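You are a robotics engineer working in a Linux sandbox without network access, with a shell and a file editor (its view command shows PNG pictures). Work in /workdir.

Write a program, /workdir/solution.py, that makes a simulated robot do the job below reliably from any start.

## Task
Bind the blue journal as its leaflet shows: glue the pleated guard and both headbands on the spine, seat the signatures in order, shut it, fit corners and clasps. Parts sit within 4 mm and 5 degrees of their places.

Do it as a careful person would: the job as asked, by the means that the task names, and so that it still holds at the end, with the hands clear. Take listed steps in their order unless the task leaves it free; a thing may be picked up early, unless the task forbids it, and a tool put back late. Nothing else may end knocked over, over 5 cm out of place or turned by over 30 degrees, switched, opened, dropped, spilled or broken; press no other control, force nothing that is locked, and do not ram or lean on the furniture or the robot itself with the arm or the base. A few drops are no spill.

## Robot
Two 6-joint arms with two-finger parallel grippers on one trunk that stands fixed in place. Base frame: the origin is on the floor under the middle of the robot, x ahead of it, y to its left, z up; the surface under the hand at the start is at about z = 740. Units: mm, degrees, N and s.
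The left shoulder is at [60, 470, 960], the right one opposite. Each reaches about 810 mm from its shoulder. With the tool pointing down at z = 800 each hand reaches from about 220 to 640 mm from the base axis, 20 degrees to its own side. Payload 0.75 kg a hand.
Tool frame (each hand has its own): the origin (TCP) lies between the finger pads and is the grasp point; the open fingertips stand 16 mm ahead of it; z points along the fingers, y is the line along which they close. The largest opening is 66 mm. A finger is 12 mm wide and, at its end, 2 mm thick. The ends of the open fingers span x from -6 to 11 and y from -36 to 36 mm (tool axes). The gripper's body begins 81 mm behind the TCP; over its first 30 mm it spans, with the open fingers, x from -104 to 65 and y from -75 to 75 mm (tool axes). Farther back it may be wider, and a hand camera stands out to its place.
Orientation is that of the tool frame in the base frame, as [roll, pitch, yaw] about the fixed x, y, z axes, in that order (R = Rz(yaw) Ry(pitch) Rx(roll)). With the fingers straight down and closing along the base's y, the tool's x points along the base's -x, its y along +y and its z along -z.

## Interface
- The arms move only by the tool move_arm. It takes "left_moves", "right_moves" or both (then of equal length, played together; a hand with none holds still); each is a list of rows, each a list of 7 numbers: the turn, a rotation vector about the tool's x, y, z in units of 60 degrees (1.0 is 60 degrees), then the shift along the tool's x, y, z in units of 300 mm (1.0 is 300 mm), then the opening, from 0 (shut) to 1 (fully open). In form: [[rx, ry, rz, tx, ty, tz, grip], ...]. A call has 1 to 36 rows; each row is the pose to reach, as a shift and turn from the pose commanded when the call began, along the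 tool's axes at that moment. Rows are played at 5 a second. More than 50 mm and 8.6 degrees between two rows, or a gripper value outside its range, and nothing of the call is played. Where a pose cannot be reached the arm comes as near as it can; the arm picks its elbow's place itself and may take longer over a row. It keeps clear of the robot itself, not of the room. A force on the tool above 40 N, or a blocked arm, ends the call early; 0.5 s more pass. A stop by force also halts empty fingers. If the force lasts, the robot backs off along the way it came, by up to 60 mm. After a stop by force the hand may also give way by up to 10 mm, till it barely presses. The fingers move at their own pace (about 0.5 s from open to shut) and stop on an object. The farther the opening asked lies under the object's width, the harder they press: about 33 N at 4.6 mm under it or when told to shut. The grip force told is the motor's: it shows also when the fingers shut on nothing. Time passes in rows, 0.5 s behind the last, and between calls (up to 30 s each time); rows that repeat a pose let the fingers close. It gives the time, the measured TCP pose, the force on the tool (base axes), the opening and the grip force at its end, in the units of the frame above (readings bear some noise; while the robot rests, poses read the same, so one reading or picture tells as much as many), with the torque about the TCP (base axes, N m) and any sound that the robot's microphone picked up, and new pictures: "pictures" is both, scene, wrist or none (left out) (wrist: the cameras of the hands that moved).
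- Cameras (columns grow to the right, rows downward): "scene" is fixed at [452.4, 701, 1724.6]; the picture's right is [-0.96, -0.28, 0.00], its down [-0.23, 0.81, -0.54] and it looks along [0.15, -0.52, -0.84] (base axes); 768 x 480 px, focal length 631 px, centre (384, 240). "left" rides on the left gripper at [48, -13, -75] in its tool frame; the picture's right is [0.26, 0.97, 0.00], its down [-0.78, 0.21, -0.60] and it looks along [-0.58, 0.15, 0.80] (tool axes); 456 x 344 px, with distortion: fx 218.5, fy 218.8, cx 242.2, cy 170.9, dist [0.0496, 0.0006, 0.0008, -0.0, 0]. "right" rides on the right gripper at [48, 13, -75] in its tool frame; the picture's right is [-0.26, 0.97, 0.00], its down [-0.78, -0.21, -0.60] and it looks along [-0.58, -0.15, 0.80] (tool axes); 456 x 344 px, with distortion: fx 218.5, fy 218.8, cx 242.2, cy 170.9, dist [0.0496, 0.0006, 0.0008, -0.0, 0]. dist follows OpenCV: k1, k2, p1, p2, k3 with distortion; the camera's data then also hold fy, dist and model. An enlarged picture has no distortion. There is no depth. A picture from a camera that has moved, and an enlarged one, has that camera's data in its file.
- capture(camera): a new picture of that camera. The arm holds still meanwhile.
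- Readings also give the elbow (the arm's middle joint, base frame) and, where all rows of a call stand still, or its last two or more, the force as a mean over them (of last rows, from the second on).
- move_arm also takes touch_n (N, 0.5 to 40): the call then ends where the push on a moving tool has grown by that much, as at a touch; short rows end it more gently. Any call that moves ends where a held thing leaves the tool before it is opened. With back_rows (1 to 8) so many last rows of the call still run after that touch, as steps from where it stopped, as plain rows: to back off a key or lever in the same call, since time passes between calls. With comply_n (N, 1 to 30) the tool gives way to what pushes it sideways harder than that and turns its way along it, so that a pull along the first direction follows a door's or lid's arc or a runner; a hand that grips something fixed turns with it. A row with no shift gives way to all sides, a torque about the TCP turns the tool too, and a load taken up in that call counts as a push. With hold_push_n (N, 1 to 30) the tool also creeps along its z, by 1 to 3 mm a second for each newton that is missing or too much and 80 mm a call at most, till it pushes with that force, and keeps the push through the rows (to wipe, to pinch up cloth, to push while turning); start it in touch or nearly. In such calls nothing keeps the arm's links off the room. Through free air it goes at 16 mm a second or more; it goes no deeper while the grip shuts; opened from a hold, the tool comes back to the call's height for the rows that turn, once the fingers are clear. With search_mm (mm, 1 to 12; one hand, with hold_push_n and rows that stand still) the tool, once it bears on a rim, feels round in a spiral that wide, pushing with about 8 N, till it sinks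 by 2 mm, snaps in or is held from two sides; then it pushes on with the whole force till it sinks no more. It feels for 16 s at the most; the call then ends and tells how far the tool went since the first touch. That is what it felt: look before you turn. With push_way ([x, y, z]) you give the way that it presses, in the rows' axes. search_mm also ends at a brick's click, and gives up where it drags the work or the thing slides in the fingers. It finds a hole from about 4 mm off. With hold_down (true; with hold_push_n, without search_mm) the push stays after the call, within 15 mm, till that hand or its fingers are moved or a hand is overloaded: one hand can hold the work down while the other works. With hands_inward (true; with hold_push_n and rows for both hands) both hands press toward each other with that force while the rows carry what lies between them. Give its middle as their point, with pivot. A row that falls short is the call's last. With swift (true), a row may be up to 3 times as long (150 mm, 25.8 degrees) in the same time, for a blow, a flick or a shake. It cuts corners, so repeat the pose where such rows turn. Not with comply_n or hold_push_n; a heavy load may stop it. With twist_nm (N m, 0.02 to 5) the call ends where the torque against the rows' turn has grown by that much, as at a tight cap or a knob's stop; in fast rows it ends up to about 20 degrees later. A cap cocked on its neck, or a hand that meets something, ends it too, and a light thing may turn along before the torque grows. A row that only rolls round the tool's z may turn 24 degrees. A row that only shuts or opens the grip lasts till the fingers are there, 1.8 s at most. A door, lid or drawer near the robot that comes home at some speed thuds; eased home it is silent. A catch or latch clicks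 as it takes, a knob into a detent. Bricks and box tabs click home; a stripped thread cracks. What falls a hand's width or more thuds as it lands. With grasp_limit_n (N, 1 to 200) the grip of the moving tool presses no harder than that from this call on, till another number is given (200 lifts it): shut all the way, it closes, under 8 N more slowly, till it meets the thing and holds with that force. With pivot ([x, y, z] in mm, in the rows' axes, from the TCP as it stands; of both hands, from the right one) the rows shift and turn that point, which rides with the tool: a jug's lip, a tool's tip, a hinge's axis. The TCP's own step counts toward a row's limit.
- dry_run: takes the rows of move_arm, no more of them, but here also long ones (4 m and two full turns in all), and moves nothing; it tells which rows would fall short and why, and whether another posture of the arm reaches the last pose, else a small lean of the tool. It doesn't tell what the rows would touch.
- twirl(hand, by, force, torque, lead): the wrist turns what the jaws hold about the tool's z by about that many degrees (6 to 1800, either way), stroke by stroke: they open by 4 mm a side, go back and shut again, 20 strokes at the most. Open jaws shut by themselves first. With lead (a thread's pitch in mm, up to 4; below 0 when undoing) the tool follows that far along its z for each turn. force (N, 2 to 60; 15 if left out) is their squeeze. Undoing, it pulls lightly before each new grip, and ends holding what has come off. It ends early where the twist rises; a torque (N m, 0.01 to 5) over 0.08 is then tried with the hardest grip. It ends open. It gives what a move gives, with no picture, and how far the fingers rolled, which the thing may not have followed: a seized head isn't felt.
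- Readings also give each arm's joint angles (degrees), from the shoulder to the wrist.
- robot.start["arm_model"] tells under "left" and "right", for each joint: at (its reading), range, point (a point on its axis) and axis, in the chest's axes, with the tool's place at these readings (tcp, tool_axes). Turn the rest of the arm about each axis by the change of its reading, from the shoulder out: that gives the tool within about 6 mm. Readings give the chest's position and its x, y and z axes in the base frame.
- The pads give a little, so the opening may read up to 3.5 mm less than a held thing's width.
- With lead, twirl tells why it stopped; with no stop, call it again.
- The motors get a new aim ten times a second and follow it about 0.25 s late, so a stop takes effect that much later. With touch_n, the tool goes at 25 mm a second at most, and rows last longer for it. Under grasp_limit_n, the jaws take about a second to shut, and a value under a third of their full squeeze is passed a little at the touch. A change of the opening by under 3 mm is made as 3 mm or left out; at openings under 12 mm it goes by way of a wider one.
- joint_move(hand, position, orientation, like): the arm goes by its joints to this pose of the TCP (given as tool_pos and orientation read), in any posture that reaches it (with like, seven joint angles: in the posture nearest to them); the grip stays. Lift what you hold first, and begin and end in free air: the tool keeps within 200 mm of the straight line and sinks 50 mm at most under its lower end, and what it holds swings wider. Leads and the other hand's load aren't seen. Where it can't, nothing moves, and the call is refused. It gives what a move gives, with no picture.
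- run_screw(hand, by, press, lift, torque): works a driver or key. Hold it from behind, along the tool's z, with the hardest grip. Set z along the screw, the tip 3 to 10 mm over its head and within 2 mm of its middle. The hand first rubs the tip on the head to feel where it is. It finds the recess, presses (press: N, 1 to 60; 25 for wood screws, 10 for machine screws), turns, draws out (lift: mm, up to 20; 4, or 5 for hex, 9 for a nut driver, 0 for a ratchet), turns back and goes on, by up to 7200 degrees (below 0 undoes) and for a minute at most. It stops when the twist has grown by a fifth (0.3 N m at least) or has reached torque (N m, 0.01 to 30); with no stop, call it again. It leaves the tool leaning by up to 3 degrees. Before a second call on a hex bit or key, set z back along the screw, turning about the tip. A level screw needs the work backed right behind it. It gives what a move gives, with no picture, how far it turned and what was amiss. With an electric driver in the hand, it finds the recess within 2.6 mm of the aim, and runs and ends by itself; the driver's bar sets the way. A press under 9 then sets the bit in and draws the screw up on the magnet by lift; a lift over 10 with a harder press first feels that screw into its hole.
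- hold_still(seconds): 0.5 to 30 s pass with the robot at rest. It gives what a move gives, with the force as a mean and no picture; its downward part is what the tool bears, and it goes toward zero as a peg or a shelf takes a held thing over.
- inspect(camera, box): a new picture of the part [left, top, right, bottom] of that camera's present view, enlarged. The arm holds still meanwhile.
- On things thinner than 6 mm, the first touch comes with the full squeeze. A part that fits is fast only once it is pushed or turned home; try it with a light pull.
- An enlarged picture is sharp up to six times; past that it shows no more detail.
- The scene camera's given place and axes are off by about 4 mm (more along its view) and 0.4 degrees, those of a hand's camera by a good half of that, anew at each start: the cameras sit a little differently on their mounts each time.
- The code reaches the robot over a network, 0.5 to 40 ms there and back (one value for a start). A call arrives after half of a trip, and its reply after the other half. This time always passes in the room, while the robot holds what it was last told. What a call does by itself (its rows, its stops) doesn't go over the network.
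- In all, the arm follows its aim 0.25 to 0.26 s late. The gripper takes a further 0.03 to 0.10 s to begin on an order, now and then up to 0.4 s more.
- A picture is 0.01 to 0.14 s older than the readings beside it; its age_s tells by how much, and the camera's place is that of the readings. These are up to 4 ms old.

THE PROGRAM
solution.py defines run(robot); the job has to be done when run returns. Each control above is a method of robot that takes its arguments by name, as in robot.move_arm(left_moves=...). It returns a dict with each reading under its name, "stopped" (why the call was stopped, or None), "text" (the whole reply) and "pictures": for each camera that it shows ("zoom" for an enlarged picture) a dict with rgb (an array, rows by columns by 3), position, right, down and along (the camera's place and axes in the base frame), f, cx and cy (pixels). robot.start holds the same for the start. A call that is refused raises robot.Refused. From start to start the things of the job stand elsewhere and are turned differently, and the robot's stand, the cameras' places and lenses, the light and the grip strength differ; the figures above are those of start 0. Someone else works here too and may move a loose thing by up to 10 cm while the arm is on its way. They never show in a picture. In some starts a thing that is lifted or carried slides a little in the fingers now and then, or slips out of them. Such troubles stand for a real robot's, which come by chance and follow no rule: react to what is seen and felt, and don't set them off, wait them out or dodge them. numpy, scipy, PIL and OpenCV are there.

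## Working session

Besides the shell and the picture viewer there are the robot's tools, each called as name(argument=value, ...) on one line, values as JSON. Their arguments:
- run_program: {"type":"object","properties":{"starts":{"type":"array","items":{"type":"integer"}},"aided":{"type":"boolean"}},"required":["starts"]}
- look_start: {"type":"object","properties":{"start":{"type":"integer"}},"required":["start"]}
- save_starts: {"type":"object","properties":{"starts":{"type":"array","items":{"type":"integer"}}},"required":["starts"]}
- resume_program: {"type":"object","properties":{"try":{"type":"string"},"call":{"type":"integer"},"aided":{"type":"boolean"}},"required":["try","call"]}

Start 0 reads:
clock: 0.0
left_tool_pos: [260.9, 123.9, 1074.4]
left_orientation: [179.2, -0.6, 179.9]
left_force: [-0.1, -0.1, -0.4]
left_moment: [-0.01, -0.04, 0.01]
left_finger_gap: 66.0
left_gripper_force: 0.0
left_joint angles: [59.8, 8.9, 0.0, 76.0, 0.1, 96.1, 59.6]
left_elbow: [113.1, 379.0, 1247.1]
right_tool_pos: [339.8, -93.0, 1014.7]
right_orientation: [-179.2, -0.5, -179.7]
right_force: [0.2, -0.3, 0.5]
right_moment: [0.02, 0.01, 0.01]
right_finger_gap: 66.0
right_gripper_force: 0.0
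right_joint angles: [53.4, 23.2, 0.0, 66.4, 0.0, 91.4, 53.1]
right_elbow: [163.2, -330.8, 1212.0]
chest position: [0.0, 0.1, 959.9]
chest axes: [[1.0, 0.0, 0.0], [0.0, 1.0, 0.0], [0.0, 0.0, 1.0]]
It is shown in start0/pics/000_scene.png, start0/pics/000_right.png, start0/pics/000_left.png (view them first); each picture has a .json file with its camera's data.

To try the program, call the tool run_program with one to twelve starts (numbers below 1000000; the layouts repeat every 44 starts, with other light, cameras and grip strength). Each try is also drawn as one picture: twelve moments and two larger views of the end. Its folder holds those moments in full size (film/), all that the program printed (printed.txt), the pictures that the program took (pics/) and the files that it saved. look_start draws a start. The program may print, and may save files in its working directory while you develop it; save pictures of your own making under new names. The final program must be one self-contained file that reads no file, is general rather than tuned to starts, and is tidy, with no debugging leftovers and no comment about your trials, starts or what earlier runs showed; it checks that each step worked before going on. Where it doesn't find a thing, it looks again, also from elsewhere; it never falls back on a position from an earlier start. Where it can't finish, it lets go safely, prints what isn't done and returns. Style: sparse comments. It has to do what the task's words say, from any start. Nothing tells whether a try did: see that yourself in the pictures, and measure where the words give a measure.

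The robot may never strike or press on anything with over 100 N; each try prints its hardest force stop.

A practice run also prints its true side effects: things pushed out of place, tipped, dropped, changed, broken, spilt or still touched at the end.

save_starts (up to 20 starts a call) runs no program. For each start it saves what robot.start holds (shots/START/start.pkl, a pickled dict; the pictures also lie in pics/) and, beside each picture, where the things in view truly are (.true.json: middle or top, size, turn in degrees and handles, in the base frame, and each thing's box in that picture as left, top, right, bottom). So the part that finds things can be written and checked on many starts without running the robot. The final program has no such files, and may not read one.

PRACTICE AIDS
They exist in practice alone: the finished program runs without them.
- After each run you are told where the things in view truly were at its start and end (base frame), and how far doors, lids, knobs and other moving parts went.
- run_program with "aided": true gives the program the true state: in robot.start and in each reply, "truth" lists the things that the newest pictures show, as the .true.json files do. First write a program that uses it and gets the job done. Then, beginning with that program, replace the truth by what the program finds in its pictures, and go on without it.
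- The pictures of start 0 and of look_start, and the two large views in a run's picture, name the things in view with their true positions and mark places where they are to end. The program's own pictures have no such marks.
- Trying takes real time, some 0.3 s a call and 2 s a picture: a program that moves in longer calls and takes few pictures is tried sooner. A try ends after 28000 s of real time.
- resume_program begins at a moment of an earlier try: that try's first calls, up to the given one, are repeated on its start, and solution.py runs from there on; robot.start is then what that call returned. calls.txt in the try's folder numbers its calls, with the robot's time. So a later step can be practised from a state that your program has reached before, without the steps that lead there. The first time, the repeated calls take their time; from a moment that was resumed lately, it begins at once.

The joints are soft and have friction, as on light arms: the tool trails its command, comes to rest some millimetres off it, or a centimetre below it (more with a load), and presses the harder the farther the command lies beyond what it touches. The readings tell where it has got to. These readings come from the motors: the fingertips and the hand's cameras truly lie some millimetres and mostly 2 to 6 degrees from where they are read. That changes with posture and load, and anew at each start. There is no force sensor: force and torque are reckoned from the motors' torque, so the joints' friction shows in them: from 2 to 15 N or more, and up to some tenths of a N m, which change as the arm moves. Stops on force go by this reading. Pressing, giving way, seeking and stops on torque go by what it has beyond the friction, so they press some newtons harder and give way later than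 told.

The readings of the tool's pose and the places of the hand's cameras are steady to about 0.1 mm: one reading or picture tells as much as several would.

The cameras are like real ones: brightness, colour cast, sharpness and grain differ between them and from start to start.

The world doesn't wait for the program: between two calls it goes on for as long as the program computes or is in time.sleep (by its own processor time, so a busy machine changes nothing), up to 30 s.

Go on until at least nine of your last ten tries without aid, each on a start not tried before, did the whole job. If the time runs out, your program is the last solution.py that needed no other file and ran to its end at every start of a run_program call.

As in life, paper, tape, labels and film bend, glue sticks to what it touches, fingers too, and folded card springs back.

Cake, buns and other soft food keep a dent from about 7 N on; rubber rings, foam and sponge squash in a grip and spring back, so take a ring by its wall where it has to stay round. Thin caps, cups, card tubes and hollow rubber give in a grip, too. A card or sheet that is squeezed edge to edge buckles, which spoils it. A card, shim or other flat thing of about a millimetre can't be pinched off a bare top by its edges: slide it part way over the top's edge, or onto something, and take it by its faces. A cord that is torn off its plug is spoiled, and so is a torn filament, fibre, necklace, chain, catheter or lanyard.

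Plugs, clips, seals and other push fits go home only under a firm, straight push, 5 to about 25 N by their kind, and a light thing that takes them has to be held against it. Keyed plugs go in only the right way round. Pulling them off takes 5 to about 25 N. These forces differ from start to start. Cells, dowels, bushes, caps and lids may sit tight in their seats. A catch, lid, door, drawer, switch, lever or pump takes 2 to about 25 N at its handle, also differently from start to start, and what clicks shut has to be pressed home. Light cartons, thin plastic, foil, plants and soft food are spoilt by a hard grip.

```bash
cd /workdir; ls -laR . | head -50; cat start0/pics/*.json; nproc; free -g; python3 -V
```

```text
.:
total 16
drwxr-xr-x  4 agent agent 4096 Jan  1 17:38 .
drwxr-xr-x 22 root  root  4096 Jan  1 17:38 ..
drwxr-xr-x  2 agent agent 4096 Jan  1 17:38 pics
drwxr-xr-x  3 agent agent 4096 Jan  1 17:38 start0

./pics:
total 8
drwxr-xr-x 2 agent agent 4096 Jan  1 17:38 .
drwxr-xr-x 4 agent agent 4096 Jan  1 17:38 ..

./start0:
total 12
drwxr-xr-x 3 agent agent 4096 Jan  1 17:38 .
drwxr-xr-x 4 agent agent 4096 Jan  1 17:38 ..
drwxr-xr-x 2 agent agent 4096 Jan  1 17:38 pics

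./start0/pics:
total 1200
drwxr-xr-x 2 agent agent   4096 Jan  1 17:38 .
drwxr-xr-x 3 agent agent   4096 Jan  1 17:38 ..
-rw-r--r-- 1 agent agent    269 Jan  1  1970 000_left.json
-rw-r--r-- 1 agent agent 264208 Jan  1  1970 000_left.png
-rw-r--r-- 1 agent agent    272 Jan  1  1970 000_right.json
-rw-r--r-- 1 agent agent 261349 Jan  1  1970 000_right.png
-rw-r--r-- 1 agent agent    197 Jan  1  1970 000_scene.json
-rw-r--r-- 1 agent agent 677369 Jan  1  1970 000_scene.png
{"position": [213.3, 109.7, 1148.5], "right": [-0.2524, 0.9675, 0.0154], "down": [0.7814, 0.1944, 0.593], "along": [0.5707, 0.1618, -0.8051], "f": 218.5, "cx": 242.2, "cy": 170.9, "fy": 218.8, "dist": [0.0496, 0.0006, 0.0008, -0.0, 0], "model": "radial", "age_s": 0.12}{"position": [293.1, -79.5, 1089.6], "right": [0.2523, 0.9675, -0.0156], "down": [0.7812, -0.1942, 0.5933], "along": [0.571, -0.1619, -0.8048], "f": 218.5, "cx": 242.2, "cy": 170.9, "fy": 218.8, "dist": [0.0496, 0.0006, 0.0008, -0.0, 0], "model": "radial", "age_s": 0.136}{"position": [452.4, 701.0, 1724.6], "right": [-0.9606, -0.2778, 0.0], "down": [-0.2332, 0.8065, -0.5433], "along": [0.1509, -0.5219, -0.8396], "f": 630.6, "cx": 384.0, "cy": 240.0, "age_s": 0.112}2
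               total        used        free      shared  buff/cache   available
Mem:               3           0           3           0           0           3
Swap:              0           0           0
Python 3.13.15
```

View /workdir/start0/pics/000_scene.png

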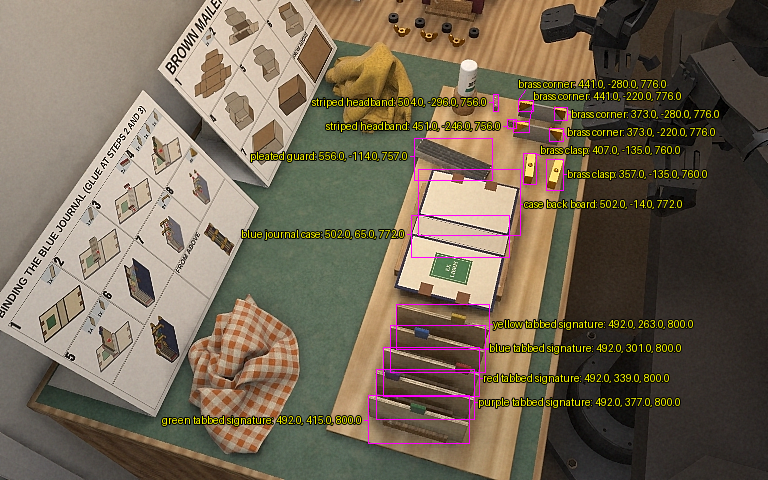

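View /workdir/start0/pics/000_right.png

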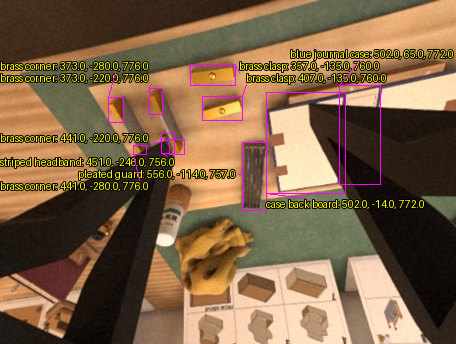

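View /workdir/start0/pics/000_left.png

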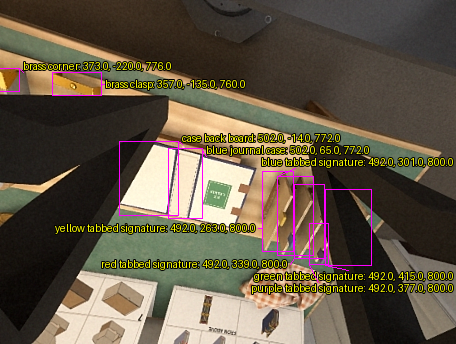

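```bash
cd /workdir; cat > solution.py <<'E'
import numpy as np, pickle
from PIL import Image
def run(robot):
    s=robot.start
    print({k:(v if k not in('pictures',) else list(v)) for k,v in s.items()})
    boxes={'leaf':[0,80,270,420],'l1':[0,260,140,380],'l2':[60,200,190,320],'l3':[90,130,230,250],'l4':[130,190,260,300],'l5':[80,280,210,390],
      'case':[380,160,540,320],'small':[440,50,590,200],'sig':[350,290,510,460],'guard':[400,120,520,200],'cor':[490,85,580,150]}
    for k,b in boxes.items():
        r=robot.inspect(camera='scene',box=b)
        p=r['pictures']['zoom']
        print(k,p['rgb'].shape,{a:c for a,c in p.items() if a!='rgb'})
        Image.fromarray(p['rgb']).save(f'z_{k}.png')
    print(r['text'])
E
```

```text
(no output)
```

run_program(starts=[0], aided=true)

```text
start 0: the program ran to its end; ended at 2 s after 11 calls; force stops 0; side effects: none; picture: runs/001_start0/film.png
truly, at the start (base frame, mm): pleated guard middle [556.0, -114.0, 757.0], turned -103.0 degrees; striped headband middle [451.0, -246.0, 756.0], turned 173.0 degrees; striped headband middle [504.0, -296.0, 756.0], turned 102.0 degrees; red tabbed signature middle [492.0, 339.0, 800.0], turned -90.0 degrees; yellow tabbed signature middle [492.0, 263.0, 800.0], turned -90.0 degrees; green tabbed signature middle [492.0, 415.0, 800.0], turned -90.0 degrees; blue tabbed signature middle [492.0, 301.0, 800.0], turned -90.0 degrees; purple tabbed signature middle [492.0, 377.0, 800.0], turned -90.0 degrees; brass corner middle [441.0, -220.0, 776.0], turned -90.0 degrees; brass corner middle [373.0, -220.0, 776.0], turned 90.0 degrees; brass corner middle [441.0, -280.0, 776.0], turned -90.0 degrees; brass corner middle [373.0, -280.0, 776.0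], turned 90.0 degrees; brass clasp middle [407.0, -135.0, 760.0], turned -86.0 degrees; brass clasp middle [357.0, -135.0, 760.0], turned -95.0 degrees; case back board middle [502.0, -14.0, 772.0], turned to -0.0 degrees (shut 90.0, open 0.0); blue journal case middle [502.0, 65.0, 772.0], turned -90.0 degrees
truly, at the end (base frame, mm): pleated guard middle [556.0, -114.0, 757.0], turned -103.0 degrees; striped headband middle [451.0, -246.0, 756.0], turned 173.0 degrees; striped headband middle [504.0, -296.0, 756.0], turned 102.0 degrees; red tabbed signature middle [492.0, 339.0, 800.0], turned -90.0 degrees; yellow tabbed signature middle [492.0, 263.0, 800.0], turned -90.0 degrees; green tabbed signature middle [492.0, 415.0, 800.0], turned -90.0 degrees; blue tabbed signature middle [492.0, 301.0, 800.0], turned -90.0 degrees; purple tabbed signature middle [492.0, 377.0, 800.0], turned -90.0 degrees; brass corner middle [441.0, -220.0, 776.0], turned -90.0 degrees; brass corner middle [373.0, -220.0, 776.0], turned 90.0 degrees; brass corner middle [441.0, -280.0, 776.0], turned -90.0 degrees; brass corner middle [373.0, -280.0, 776.0], turned 90.0 degrees; brass clasp middle [407.0, -135.0, 760.0], turned -86.0 degrees; brass clasp middle [357.0, -135.0, 760.0], turned -95.0 degrees; case back board middle [502.0, -14.0, 772.0], turned to -0.0 degrees (shut 90.0, open 0.0); blue journal case middle [502.0, 65.0, 772.0], turned -90.0 degrees
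truly, parts that move: case back board turns from 90 (shut) to 0 (open) degrees: -0 at the start, -0 to -0 on the way, -0 at the end
06, -0.2778,  0.    ]), 'down': array([-0.2332,  0.8065, -0.5433]), 'along': array([ 0.1509, -0.5219, -0.8396]), 'f': 2522.3, 'cx': 1536.0, 'cy': -80.0, 'age_s': 0.111}
l2 (480, 768, 3) {'position': array([ 452.4,  701. , 1724.6]), 'right': array([-0.9606, -0.2778,  0.    ]), 'down': array([-0.2332,  0.8065, -0.5433]), 'along': array([ 0.1509, -0.5219, -0.8396]), 'f': 2522.3, 'cx': 1420.0, 'cy': 160.0, 'age_s': 0.111}
l3 (480, 768, 3) {'position': array([ 452.4,  701. , 1724.6]), 'right': array([-0.9606, -0.2778,  0.    ]), 'down': array([-0.2332,  0.8065, -0.5433]), 'along': array([ 0.1509, -0.5219, -0.8396]), 'f': 2522.3, 'cx': 1280.0, 'cy': 440.0, 'age_s': 0.133}
l4 (480, 768, 3) {'position': array([ 452.4,  701. , 1724.6]), 'right': array([-0.9606, -0.2778,  0.    ]), 'down': array([-0.2332,  0.8065, -0.5433]), 'along': array([ 0.1509, -0.5219, -0.8396]), 'f': 2751.6, 'cx': 1208.7, 'cy': 218.2, 'age_s': 0.113}
l5 (480, 768, 3) {'position': array([ 452.4,  701. , 1724.6]), 'right': array([-0.9606, -0.2778,  0.    ]), 'down': array([-0.2332,  0.8065, -0.5433]), 'along': array([ 0.1509, -0.5219, -0.8396]), 'f': 2751.6, 'cx': 1426.9, 'cy': -174.5, 'age_s': 0.112}
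case (480, 768, 3) {'position': array([ 452.4,  701. , 1724.6]), 'right': array([-0.9606, -0.2778,  0.    ]), 'down': array([-0.2332,  0.8065, -0.5433]), 'along': array([ 0.1509, -0.5219, -0.8396]), 'f': 1891.7, 'cx': 156.0, 'cy': 240.0, 'age_s': 0.135}
small (480, 768, 3) {'position': array([ 452.4,  701. , 1724.6]), 'right': array([-0.9606, -0.2778,  0.    ]), 'down': array([-0.2332,  0.8065, -0.5433]), 'along': array([ 0.1509, -0.5219, -0.8396]), 'f': 2017.8, 'cx': -35.2, 'cy': 608.0, 'age_s': 0.121}
sig (480, 768, 3) {'position': array([ 452.4,  701. , 1724.6]), 'right': array([-0.9606, -0.2778,  0.    ]), 'down': array([-0.2332,  0.8065, -0.5433]), 'along': array([ 0.1509, -0.5219, -0.8396]), 'f': 1780.4, 'cx': 254.1, 'cy': -141.2, 'age_s': 0.12}
guard (480, 768, 3) {'position': array([ 452.4,  701. , 1724.6]), 'right': array([-0.9606, -0.2778,  0.    ]), 'down': array([-0.2332,  0.8065, -0.5433]), 'along': array([ 0.1509, -0.5219, -0.8396]), 'f': 3783.4, 'cx': -72.0, 'cy': 720.0, 'age_s': 0.139}
cor (480, 768, 3) {'position': array([ 452.4,  701. , 1724.6]), 'right': array([-0.9606, -0.2778,  0.    ]), 'down': array([-0.2332,  0.8065, -0.5433]), 'along': array([ 0.1509, -0.5219, -0.8396]), 'f': 4656.5, 'cx': -731.1, 'cy': 1144.6, 'age_s': 0.115}
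7.38 times; it has an f, cx and cy of its own
```

```bash
cd /workdir; ls -R runs | head -60; head -c 7000 runs/001_start0/printed.txt; cat runs/001_start0/calls.txt
```

```text
runs:
001_start0

runs/001_start0:
calls.txt
film
film.png
pics
printed.txt
solution.py
z_case.png
z_cor.png
z_guard.png
z_l1.png
z_l2.png
z_l3.png
z_l4.png
z_l5.png
z_leaf.png
z_sig.png
z_small.png

runs/001_start0/film:
00_0s.png
01_0s.png
02_0s.png
03_0s.png
04_0s.png
05_0s.png
06_2s.png
07_2s.png
08_2s.png
09_2s.png
10_2s.png
11_2s.png

runs/001_start0/pics:
000_left.json
000_left.png
000_right.json
000_right.png
000_scene.json
000_scene.png
001_zoom.json
001_zoom.png
002_zoom.json
002_zoom.png
003_zoom.json
003_zoom.png
004_zoom.json
004_zoom.png
005_zoom.json
005_zoom.png
006_zoom.json
006_zoom.png
007_zoom.json
007_zoom.png
008_zoom.json
008_zoom.png
009_zoom.json
{'stopped': None, 'text': 'clock: 0.0\nleft_tool_pos: [260.9, 123.9, 1074.4]\nleft_orientation: [179.2, -0.6, 179.9]\nleft_force: [-0.1, -0.1, -0.4]\nleft_moment: [-0.01, -0.04, 0.01]\nleft_finger_gap: 66.0\nleft_gripper_force: 0.0\nleft_joint angles: [59.8, 8.9, 0.0, 76.0, 0.1, 96.1, 59.6]\nleft_elbow: [113.1, 379.0, 1247.1]\nright_tool_pos: [339.8, -93.0, 1014.7]\nright_orientation: [-179.2, -0.5, -179.7]\nright_force: [0.2, -0.3, 0.5]\nright_moment: [0.02, 0.01, 0.01]\nright_finger_gap: 66.0\nright_gripper_force: 0.0\nright_joint angles: [53.4, 23.2, 0.0, 66.4, 0.0, 91.4, 53.1]\nright_elbow: [163.2, -330.8, 1212.0]\nchest position: [0.0, 0.1, 959.9]\nchest axes: [[1.0, 0.0, 0.0], [0.0, 1.0, 0.0], [0.0, 0.0, 1.0]]', 'clock': 0.0, 'left_tool_pos': [260.9, 123.9, 1074.4], 'left_orientation': [179.2, -0.6, 179.9], 'left_force': [-0.1, -0.1, -0.4], 'left_moment': [-0.01, -0.04, 0.01], 'left_finger_gap': 66.0, 'left_gripper_force':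 0.0, 'left_joint angles': [59.8, 8.9, 0.0, 76.0, 0.1, 96.1, 59.6], 'left_elbow': [113.1, 379.0, 1247.1], 'right_tool_pos': [339.8, -93.0, 1014.7], 'right_orientation': [-179.2, -0.5, -179.7], 'right_force': [0.2, -0.3, 0.5], 'right_moment': [0.02, 0.01, 0.01], 'right_finger_gap': 66.0, 'right_gripper_force': 0.0, 'right_joint angles': [53.4, 23.2, 0.0, 66.4, 0.0, 91.4, 53.1], 'right_elbow': [163.2, -330.8, 1212.0], 'chest position': [0.0, 0.1, 959.9], 'chest axes': [[1.0, 0.0, 0.0], [0.0, 1.0, 0.0], [0.0, 0.0, 1.0]], 'truth': [{'name': 'pleated guard', 'centre': [556.0, -114.0, 757.0], 'size': [38.0, 151.0, 19.0], 'yaw': -103.0, 'tilt': 0, 'foot_top_z': [748.0, 767.0]}, {'name': 'striped headband', 'centre': [451.0, -246.0, 756.0], 'size': [36.0, 8.0, 16.0], 'yaw': 173.0, 'tilt': 0, 'foot_top_z': [748.0, 763.0]}, {'name': 'striped headband', 'centre': [504.0, -296.0, 756.0], 'size': [36.0, 8.0, 16.0], 'yaw': 102.0, 'tilt': 0, 'foot_top_z': [748.0, 763.0]}, {'name': 'red tabbed signature', 'centre': [492.0, 339.0, 800.0], 'size': [5.0, 146.0, 105.0], 'yaw': -90.0, 'tilt': 0, 'foot_top_z': [748.0, 853.0]}, {'name': 'yellow tabbed signature', 'centre': [492.0, 263.0, 800.0], 'size': [5.0, 146.0, 105.0], 'yaw': -90.0, 'tilt': 0, 'foot_top_z': [748.0, 853.0]}, {'name': 'green tabbed signature', 'centre': [492.0, 415.0, 800.0], 'size': [5.0, 146.0, 105.0], 'yaw': -90.0, 'tilt': 0, 'foot_top_z': [748.0, 853.0]}, {'name': 'blue tabbed signature', 'centre': [492.0, 301.0, 800.0], 'size': [5.0, 146.0, 105.0], 'yaw': -90.0, 'tilt': 0, 'foot_top_z': [748.0, 853.0]}, {'name': 'purple tabbed signature', 'centre': [492.0, 377.0, 800.0], 'size': [5.0, 146.0, 105.0], 'yaw': -90.0, 'tilt': 0, 'foot_top_z': [748.0, 853.0]}, {'name': 'brass corner', 'centre': [441.0, -220.0, 776.0], 'size':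 [9.0, 27.0, 26.0], 'yaw': -90.0, 'tilt': 0, 'foot_top_z': [763.0, 789.0]}, {'name': 'brass corner', 'centre': [373.0, -220.0, 776.0], 'size': [9.0, 27.0, 26.0], 'yaw': 90.0, 'tilt': 0, 'foot_top_z': [763.0, 789.0]}, {'name': 'brass corner', 'centre': [441.0, -280.0, 776.0], 'size': [9.0, 27.0, 26.0], 'yaw': -90.0, 'tilt': 0, 'foot_top_z': [763.0, 789.0]}, {'name': 'brass corner', 'centre': [373.0, -280.0, 776.0], 'size': [9.0, 27.0, 26.0], 'yaw': 90.0, 'tilt': 0, 'foot_top_z': [763.0, 789.0]}, {'name': 'brass clasp', 'centre': [407.0, -135.0, 760.0], 'size': [60.0, 16.0, 24.0], 'yaw': -86.0, 'tilt': 0, 'foot_top_z': [748.0, 772.0]}, {'name': 'brass clasp', 'centre': [357.0, -135.0, 760.0], 'size': [60.0, 16.0, 24.0], 'yaw': -95.0, 'tilt': 0, 'foot_top_z': [748.0, 772.0]}, {'name': 'case back board', 'centre': [502.0, -14.0, 772.0], 'handles': [[502.0, -66.0, 772.0]], 'moves': 'turns', 'axis': [-1.0, 0.0, 0.0], 'pivot': [502.0, 42.0, 774.0], 'now': -0.0, 'shut_open': [90.0, 0.0]}, {'name': 'blue journal case', 'centre': [502.0, 65.0, 772.0], 'size': [46.0, 170.0, 4.0], 'yaw': -90.0, 'tilt': 0, 'foot_top_z': [770.0, 774.0]}], 'pictures': ['scene', 'right', 'left'], 'arm_model': {'left': {'at': [59.77, 8.85, 0.0, 76.05, 0.12, 96.09, 59.6], 'range': [[-175.0, 175.0], [-104.0, 70.0], [0.0, 0.0], [2.0, 178.0], [-175.0, 175.0], [-105.0, 126.0], [-175.0, 175.0]], 'point': [[60.0, 470.0, -48.0], [60.0, 470.0, 0.0], [60.0, 470.0, 0.0], [112.9, 379.3, 287.3], [213.2, 207.1, 305.0], [263.3, 121.1, 313.9], [262.2, 122.5, 209.2]], 'axis': [[0.0, 0.0, -1.0], [0.864, 0.5035, 0.0], [0.0, 0.0, 0.0], [0.864, 0.5035, 0.0], [-0.5015, 0.8606, -0.0889], [0.8641, 0.5033, -0.0021], [0.0105, -0.0138, 0.9999]], 'slides': [False, False, False, False, False, False, False], 'tcp': [261.3, 123.8, 114.2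], 'tool_axes': [[-1.0, 0.0023, 0.0097], [0.0025, 0.9999, 0.0137], [-0.0097, 0.0138, -0.9999]]}, 'right': {'at': [53.43, 23.18, 0.0, 66.45, -0.02, 91.35, 53.08], 'range': [[-175.0, 175.0], [-104.0, 70.0], [0.0, 0.0], [2.0, 178.0], [-175.0, 175.0], [-105.0, 126.0], [-175.0, 175.0]], 'point': [[60.0, -470.0, -48.1], [60.0, -470.0, 0.0], [60.0, -470.0, 0.0], [163.0, -331.2, 252.4], [282.1, -170.6, 253.7], [341.7, -90.3, 254.3], [340.7, -91.8, 149.6]], 'axis': [[0.0, 0.0, 1.0], [-0.8031, 0.5959, 0.0], [0.0, 0.0, 0.0], [-0.8031, 0.5959, 0.0], [0.5959, 0.8031, 0.0066], [-0.8031, 0.5959, -0.0003], [-0.0099, -0.0139, -0.9999]], 'slides': [False, False, False, False, False, False, False], 'tcp': [339.8, -93.1, 54.6], 'tool_axes': [[-0.9999, -0.0052, 0.0092], [-0.0053, 0.9999, -0.0138], [-0.0091, -0.0139, -0.9999]]}}}
leaf (480, 768, 3) {'position': array([ 452.4,  701. , 1724.6]), 'right': array([-0.9606, -0.2778,  0.    ]), 'down': array([-0.2332,  0.8065, -0.5433]), 'along': array([ 0.1509, -0.5219, -0.8396]), 'f': 890.2, 'cx': 542.1, 'cy': 225.9, 'age_s': 0.142}
l1 (480, 768, 3) {'position': array([ 452.4,  701. , 1724.6]), 'right': array([-0.9606, -0.2778,  0.    ]), 'down': array([-0.2332,  0.8065, -0.5433]), 'along': array([ 0.1509, -0.5219, -0.8396]), 'f': 2522.3, 'cx': 1536.0, 'cy': -80.0, 'age_s': 0.111}
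l2 (480, 768, 3) {'position': array([ 452.4,  701. , 1724.6]), 'right': array([-0.9606, -0.2778,  0.    ]), 'down': array([-0.2332,  0.8065, -0.5433]), 'along': array([ 0.1509, -0.5219, -0.8396]), 'f': 2522.3, 'cx': 1420.0, 'cy': 160.0, 'age_s': 0.111}
l3 (480, 768, 3) {'position': array([ 452.4,  701. , 1724.6]), 'right': array([-0.9606, -0.2778,  0.    ]), 'down': array([-0.2332,  0.8065, -0.5433]), 'along': array([ 0.1509, -0.5219, -0.8396]), 'f': 2522.3, 'cx': 1280.0, 'cy': 440.0, 'age_s': 0.133}
l4 (480, 768, 3) {'position': array([ 452.4,  701. , 1724.6]), 'right': array([-0.9606, -0.2778,  0.    ]), 'down': array([-0.2332,  0.8065, -0.5433]), 'along': array([ 0.1509, -0.5219, -0.8396]), 'f': 2751.6, 'cx': 1208.7, 'cy': 218.2, 'age_s': 0.113}
l5 (480, 768, 3) {'position': array([ 452.4,  701. , 1724.6]), 'right': array([-0.9606, -0.2778,  0.    ]), 'down': array([-0.2332,  0.8065, -0.5433]), 'along': array([ 0.1509, -0.5219, -0.8396]), 'f': 2751.6, 'cx': 1426.9, 'cy': -174.5, 'age_s': 0.112}
case (480, 768, 3) {'position': array([ 452.4,  701. , 1724.6]), 'right': array([-0.9606, -0.2778,  0.    ]), 'dow1 0.0 s inspect
2 0.2 s inspect
3 0.4 s inspect
4 0.6 s inspect
5 0.8 s inspect
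6 1.0 s inspect
7 1.2 s inspect
8 1.4 s inspect
9 1.6 s inspect
10 1.8 s inspect
11 2.0 s inspect
```

View /workdir/runs/001_start0/film.png

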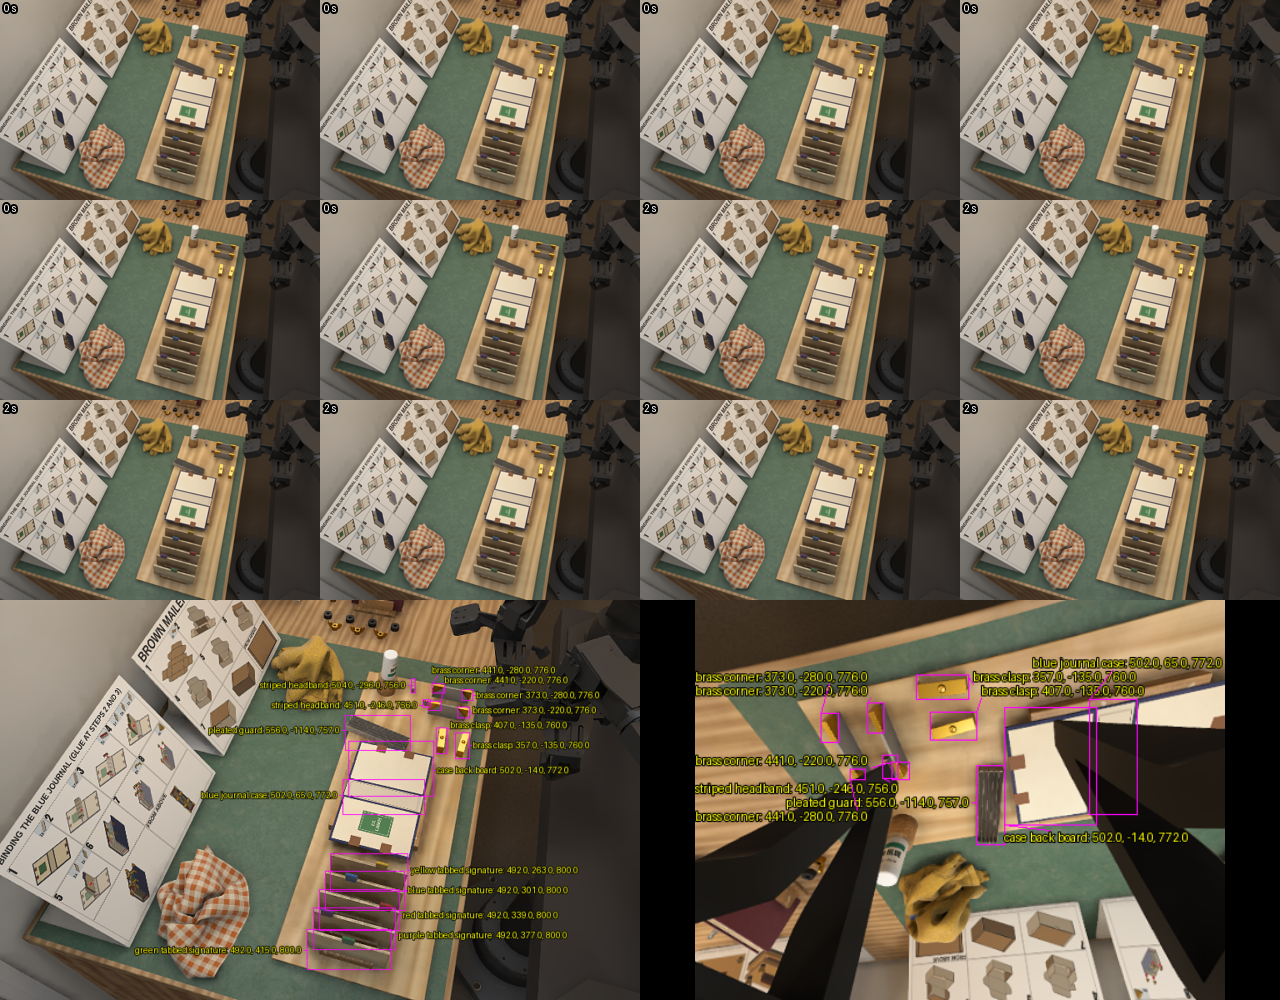

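View /workdir/runs/001_start0/z_l2.png

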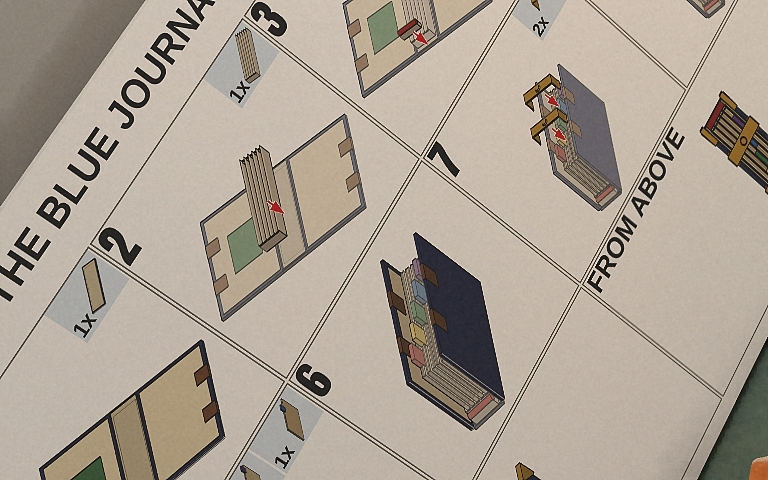

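View /workdir/runs/001_start0/z_case.png

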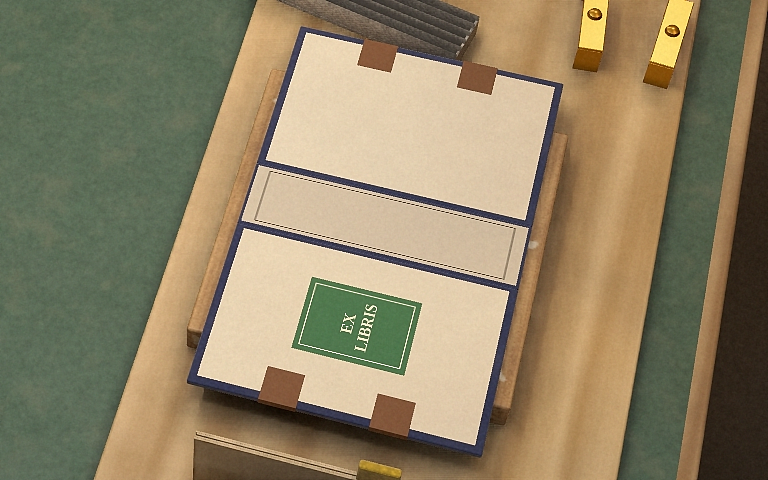

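View /workdir/runs/001_start0/z_small.png

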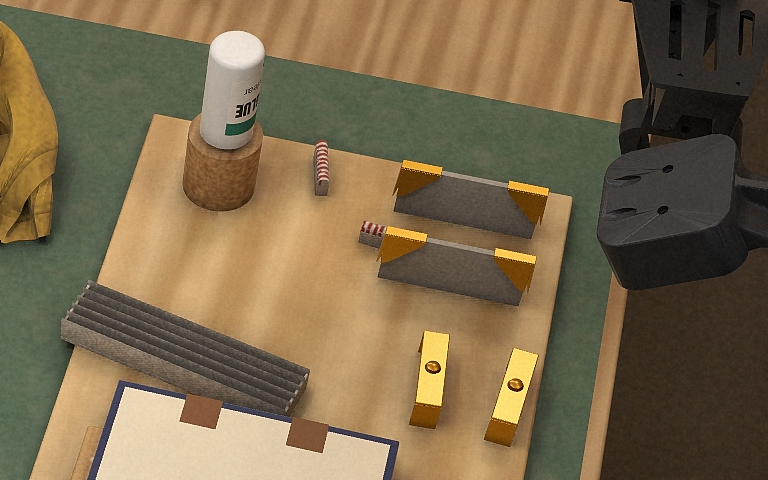

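View /workdir/runs/001_start0/z_sig.png

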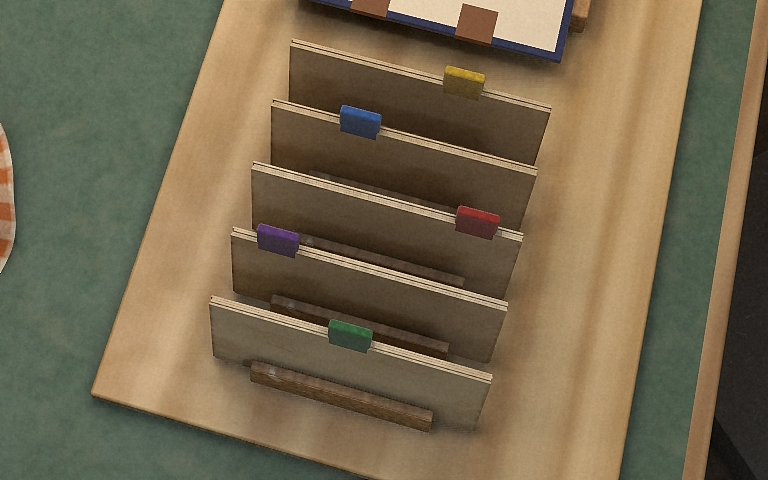

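```bash
cd /workdir; cat > solution.py <<'E'
import numpy as np, pickle
def run(robot):
    out=[]
    for y in range(80,420,70):
        for x in range(0,270,115):
            r=robot.inspect(camera='scene',box=[x,y,x+128,y+80])
            out.append(r['pictures']['zoom'])
    pickle.dump(out,open('leaf.pkl','wb'))
    print(r['text'])
E
```

```text
(no output)
```

run_program(starts=[0])

```text
start 0: the program ran to its end; ended at 0 s after 15 calls; force stops 0; side effects: none; picture: runs/002_start0/film.png
truly, at the start (base frame, mm): pleated guard middle [556.0, -114.0, 757.0], turned -103.0 degrees; striped headband middle [451.0, -246.0, 756.0], turned 173.0 degrees; striped headband middle [504.0, -296.0, 756.0], turned 102.0 degrees; red tabbed signature middle [492.0, 339.0, 800.0], turned -90.0 degrees; yellow tabbed signature middle [492.0, 263.0, 800.0], turned -90.0 degrees; green tabbed signature middle [492.0, 415.0, 800.0], turned -90.0 degrees; blue tabbed signature middle [492.0, 301.0, 800.0], turned -90.0 degrees; purple tabbed signature middle [492.0, 377.0, 800.0], turned -90.0 degrees; brass corner middle [441.0, -220.0, 776.0], turned -90.0 degrees; brass corner middle [373.0, -220.0, 776.0], turned 90.0 degrees; brass corner middle [441.0, -280.0, 776.0], turned -90.0 degrees; brass corner middle [373.0, -280.0, 776.0], turned 90.0 degrees; brass clasp middle [407.0, -135.0, 760.0], turned -86.0 degrees; brass clasp middle [357.0, -135.0, 760.0], turned -95.0 degrees; case back board middle [502.0, -14.0, 772.0], turned to -0.0 degrees (shut 90.0, open 0.0); blue journal case middle [502.0, 65.0, 772.0], turned -90.0 degrees
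truly, at the end (base frame, mm): pleated guard middle [556.0, -114.0, 757.0], turned -103.0 degrees; striped headband middle [451.0, -246.0, 756.0], turned 173.0 degrees; striped headband middle [504.0, -296.0, 756.0], turned 102.0 degrees; red tabbed signature middle [492.0, 339.0, 800.0], turned -90.0 degrees; yellow tabbed signature middle [492.0, 263.0, 800.0], turned -90.0 degrees; green tabbed signature middle [492.0, 415.0, 800.0], turned -90.0 degrees; blue tabbed signature middle [492.0, 301.0, 800.0], turned -90.0 degrees; purple tabbed signature middle [492.0, 377.0, 800.0], turned -90.0 degrees; brass corner middle [441.0, -220.0, 776.0], turned -90.0 degrees; brass corner middle [373.0, -220.0, 776.0], turned 90.0 degrees; brass corner middle [441.0, -280.0, 776.0], turned -90.0 degrees; brass corner middle [373.0, -280.0, 776.0], turned 90.0 degrees; brass clasp middle [407.0, -135.0, 760.0], turned -86.0 degrees; brass clasp middle [357.0, -135.0, 760.0], turned -95.0 degrees; case back board middle [502.0, -14.0, 772.0], turned to -0.0 degrees (shut 90.0, open 0.0); blue journal case middle [502.0, 65.0, 772.0], turned -90.0 degrees
truly, parts that move: case back board turns from 90 (shut) to 0 (open) degrees: -0 at the start, -0 to -0 on the way, -0 at the end
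6.00 times; it has an f, cx and cy of its own
```

save_starts(starts=[0,1,2,3,4,5,6,7,8,9,10,11])

```text
shots/0: start.pkl, pics/000_scene.true.json, pics/000_right.true.json, pics/000_left.true.json
shots/1: start.pkl, pics/000_scene.true.json, pics/000_right.true.json, pics/000_left.true.json
shots/2: start.pkl, pics/000_scene.true.json, pics/000_right.true.json, pics/000_left.true.json
shots/3: start.pkl, pics/000_scene.true.json, pics/000_right.true.json, pics/000_left.true.json
shots/4: start.pkl, pics/000_scene.true.json, pics/000_right.true.json, pics/000_left.true.json
shots/5: start.pkl, pics/000_scene.true.json, pics/000_right.true.json, pics/000_left.true.json
shots/6: start.pkl, pics/000_scene.true.json, pics/000_right.true.json, pics/000_left.true.json
shots/7: start.pkl, pics/000_scene.true.json, pics/000_right.true.json, pics/000_left.true.json
shots/8: start.pkl, pics/000_scene.true.json, pics/000_right.true.json, pics/000_left.true.json
shots/9: start.pkl, pics/000_scene.true.json, pics/000_right.true.json, pics/000_left.true.json
shots/10: start.pkl, pics/000_scene.true.json, pics/000_right.true.json, pics/000_left.true.json
shots/11: start.pkl, pics/000_scene.true.json, pics/000_right.true.json, pics/000_left.true.json
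```

```bash
cd /workdir; mkdir -p v; cat > t1.py <<'E'
import pickle,numpy as np,cv2
from PIL import Image
o=pickle.load(open('runs/002_start0/leaf.pkl','rb'))
M=np.zeros((480*6,400*6,3),np.uint8)
for p in o:
    s=p['f']/630.6
    x0=int(round(384*s-p['cx'])); y0=int(round(240*s-p['cy']))
    h,w=p['rgb'].shape[:2]
    M[y0:y0+h,x0:x0+w]=p['rgb'][:M.shape[0]-y0,:M.shape[1]-x0]
src=np.float32([[-18,326],[143,90],[258,209],[154,416]])*6
dst=np.float32([[0,0],[1900,0],[1900,1300],[0,1300]])
R=cv2.warpPerspective(M,cv2.getPerspectiveTransform(src,dst),(1900,1300),flags=cv2.INTER_CUBIC)
Image.fromarray(R).save('v/leaf.png')
ims=[np.array(Image.open(f'shots/{i}/pics/000_scene.png').convert('RGB')) for i in range(12)]
Image.fromarray(np.vstack([np.hstack(ims[i:i+2]) for i in (0,2,4)])).save('v/s1.png')
Image.fromarray(np.vstack([np.hstack(ims[i:i+2]) for i in (6,8,10)])).save('v/s2.png')
E
python3 t1.py
```

```text
(no output)
```

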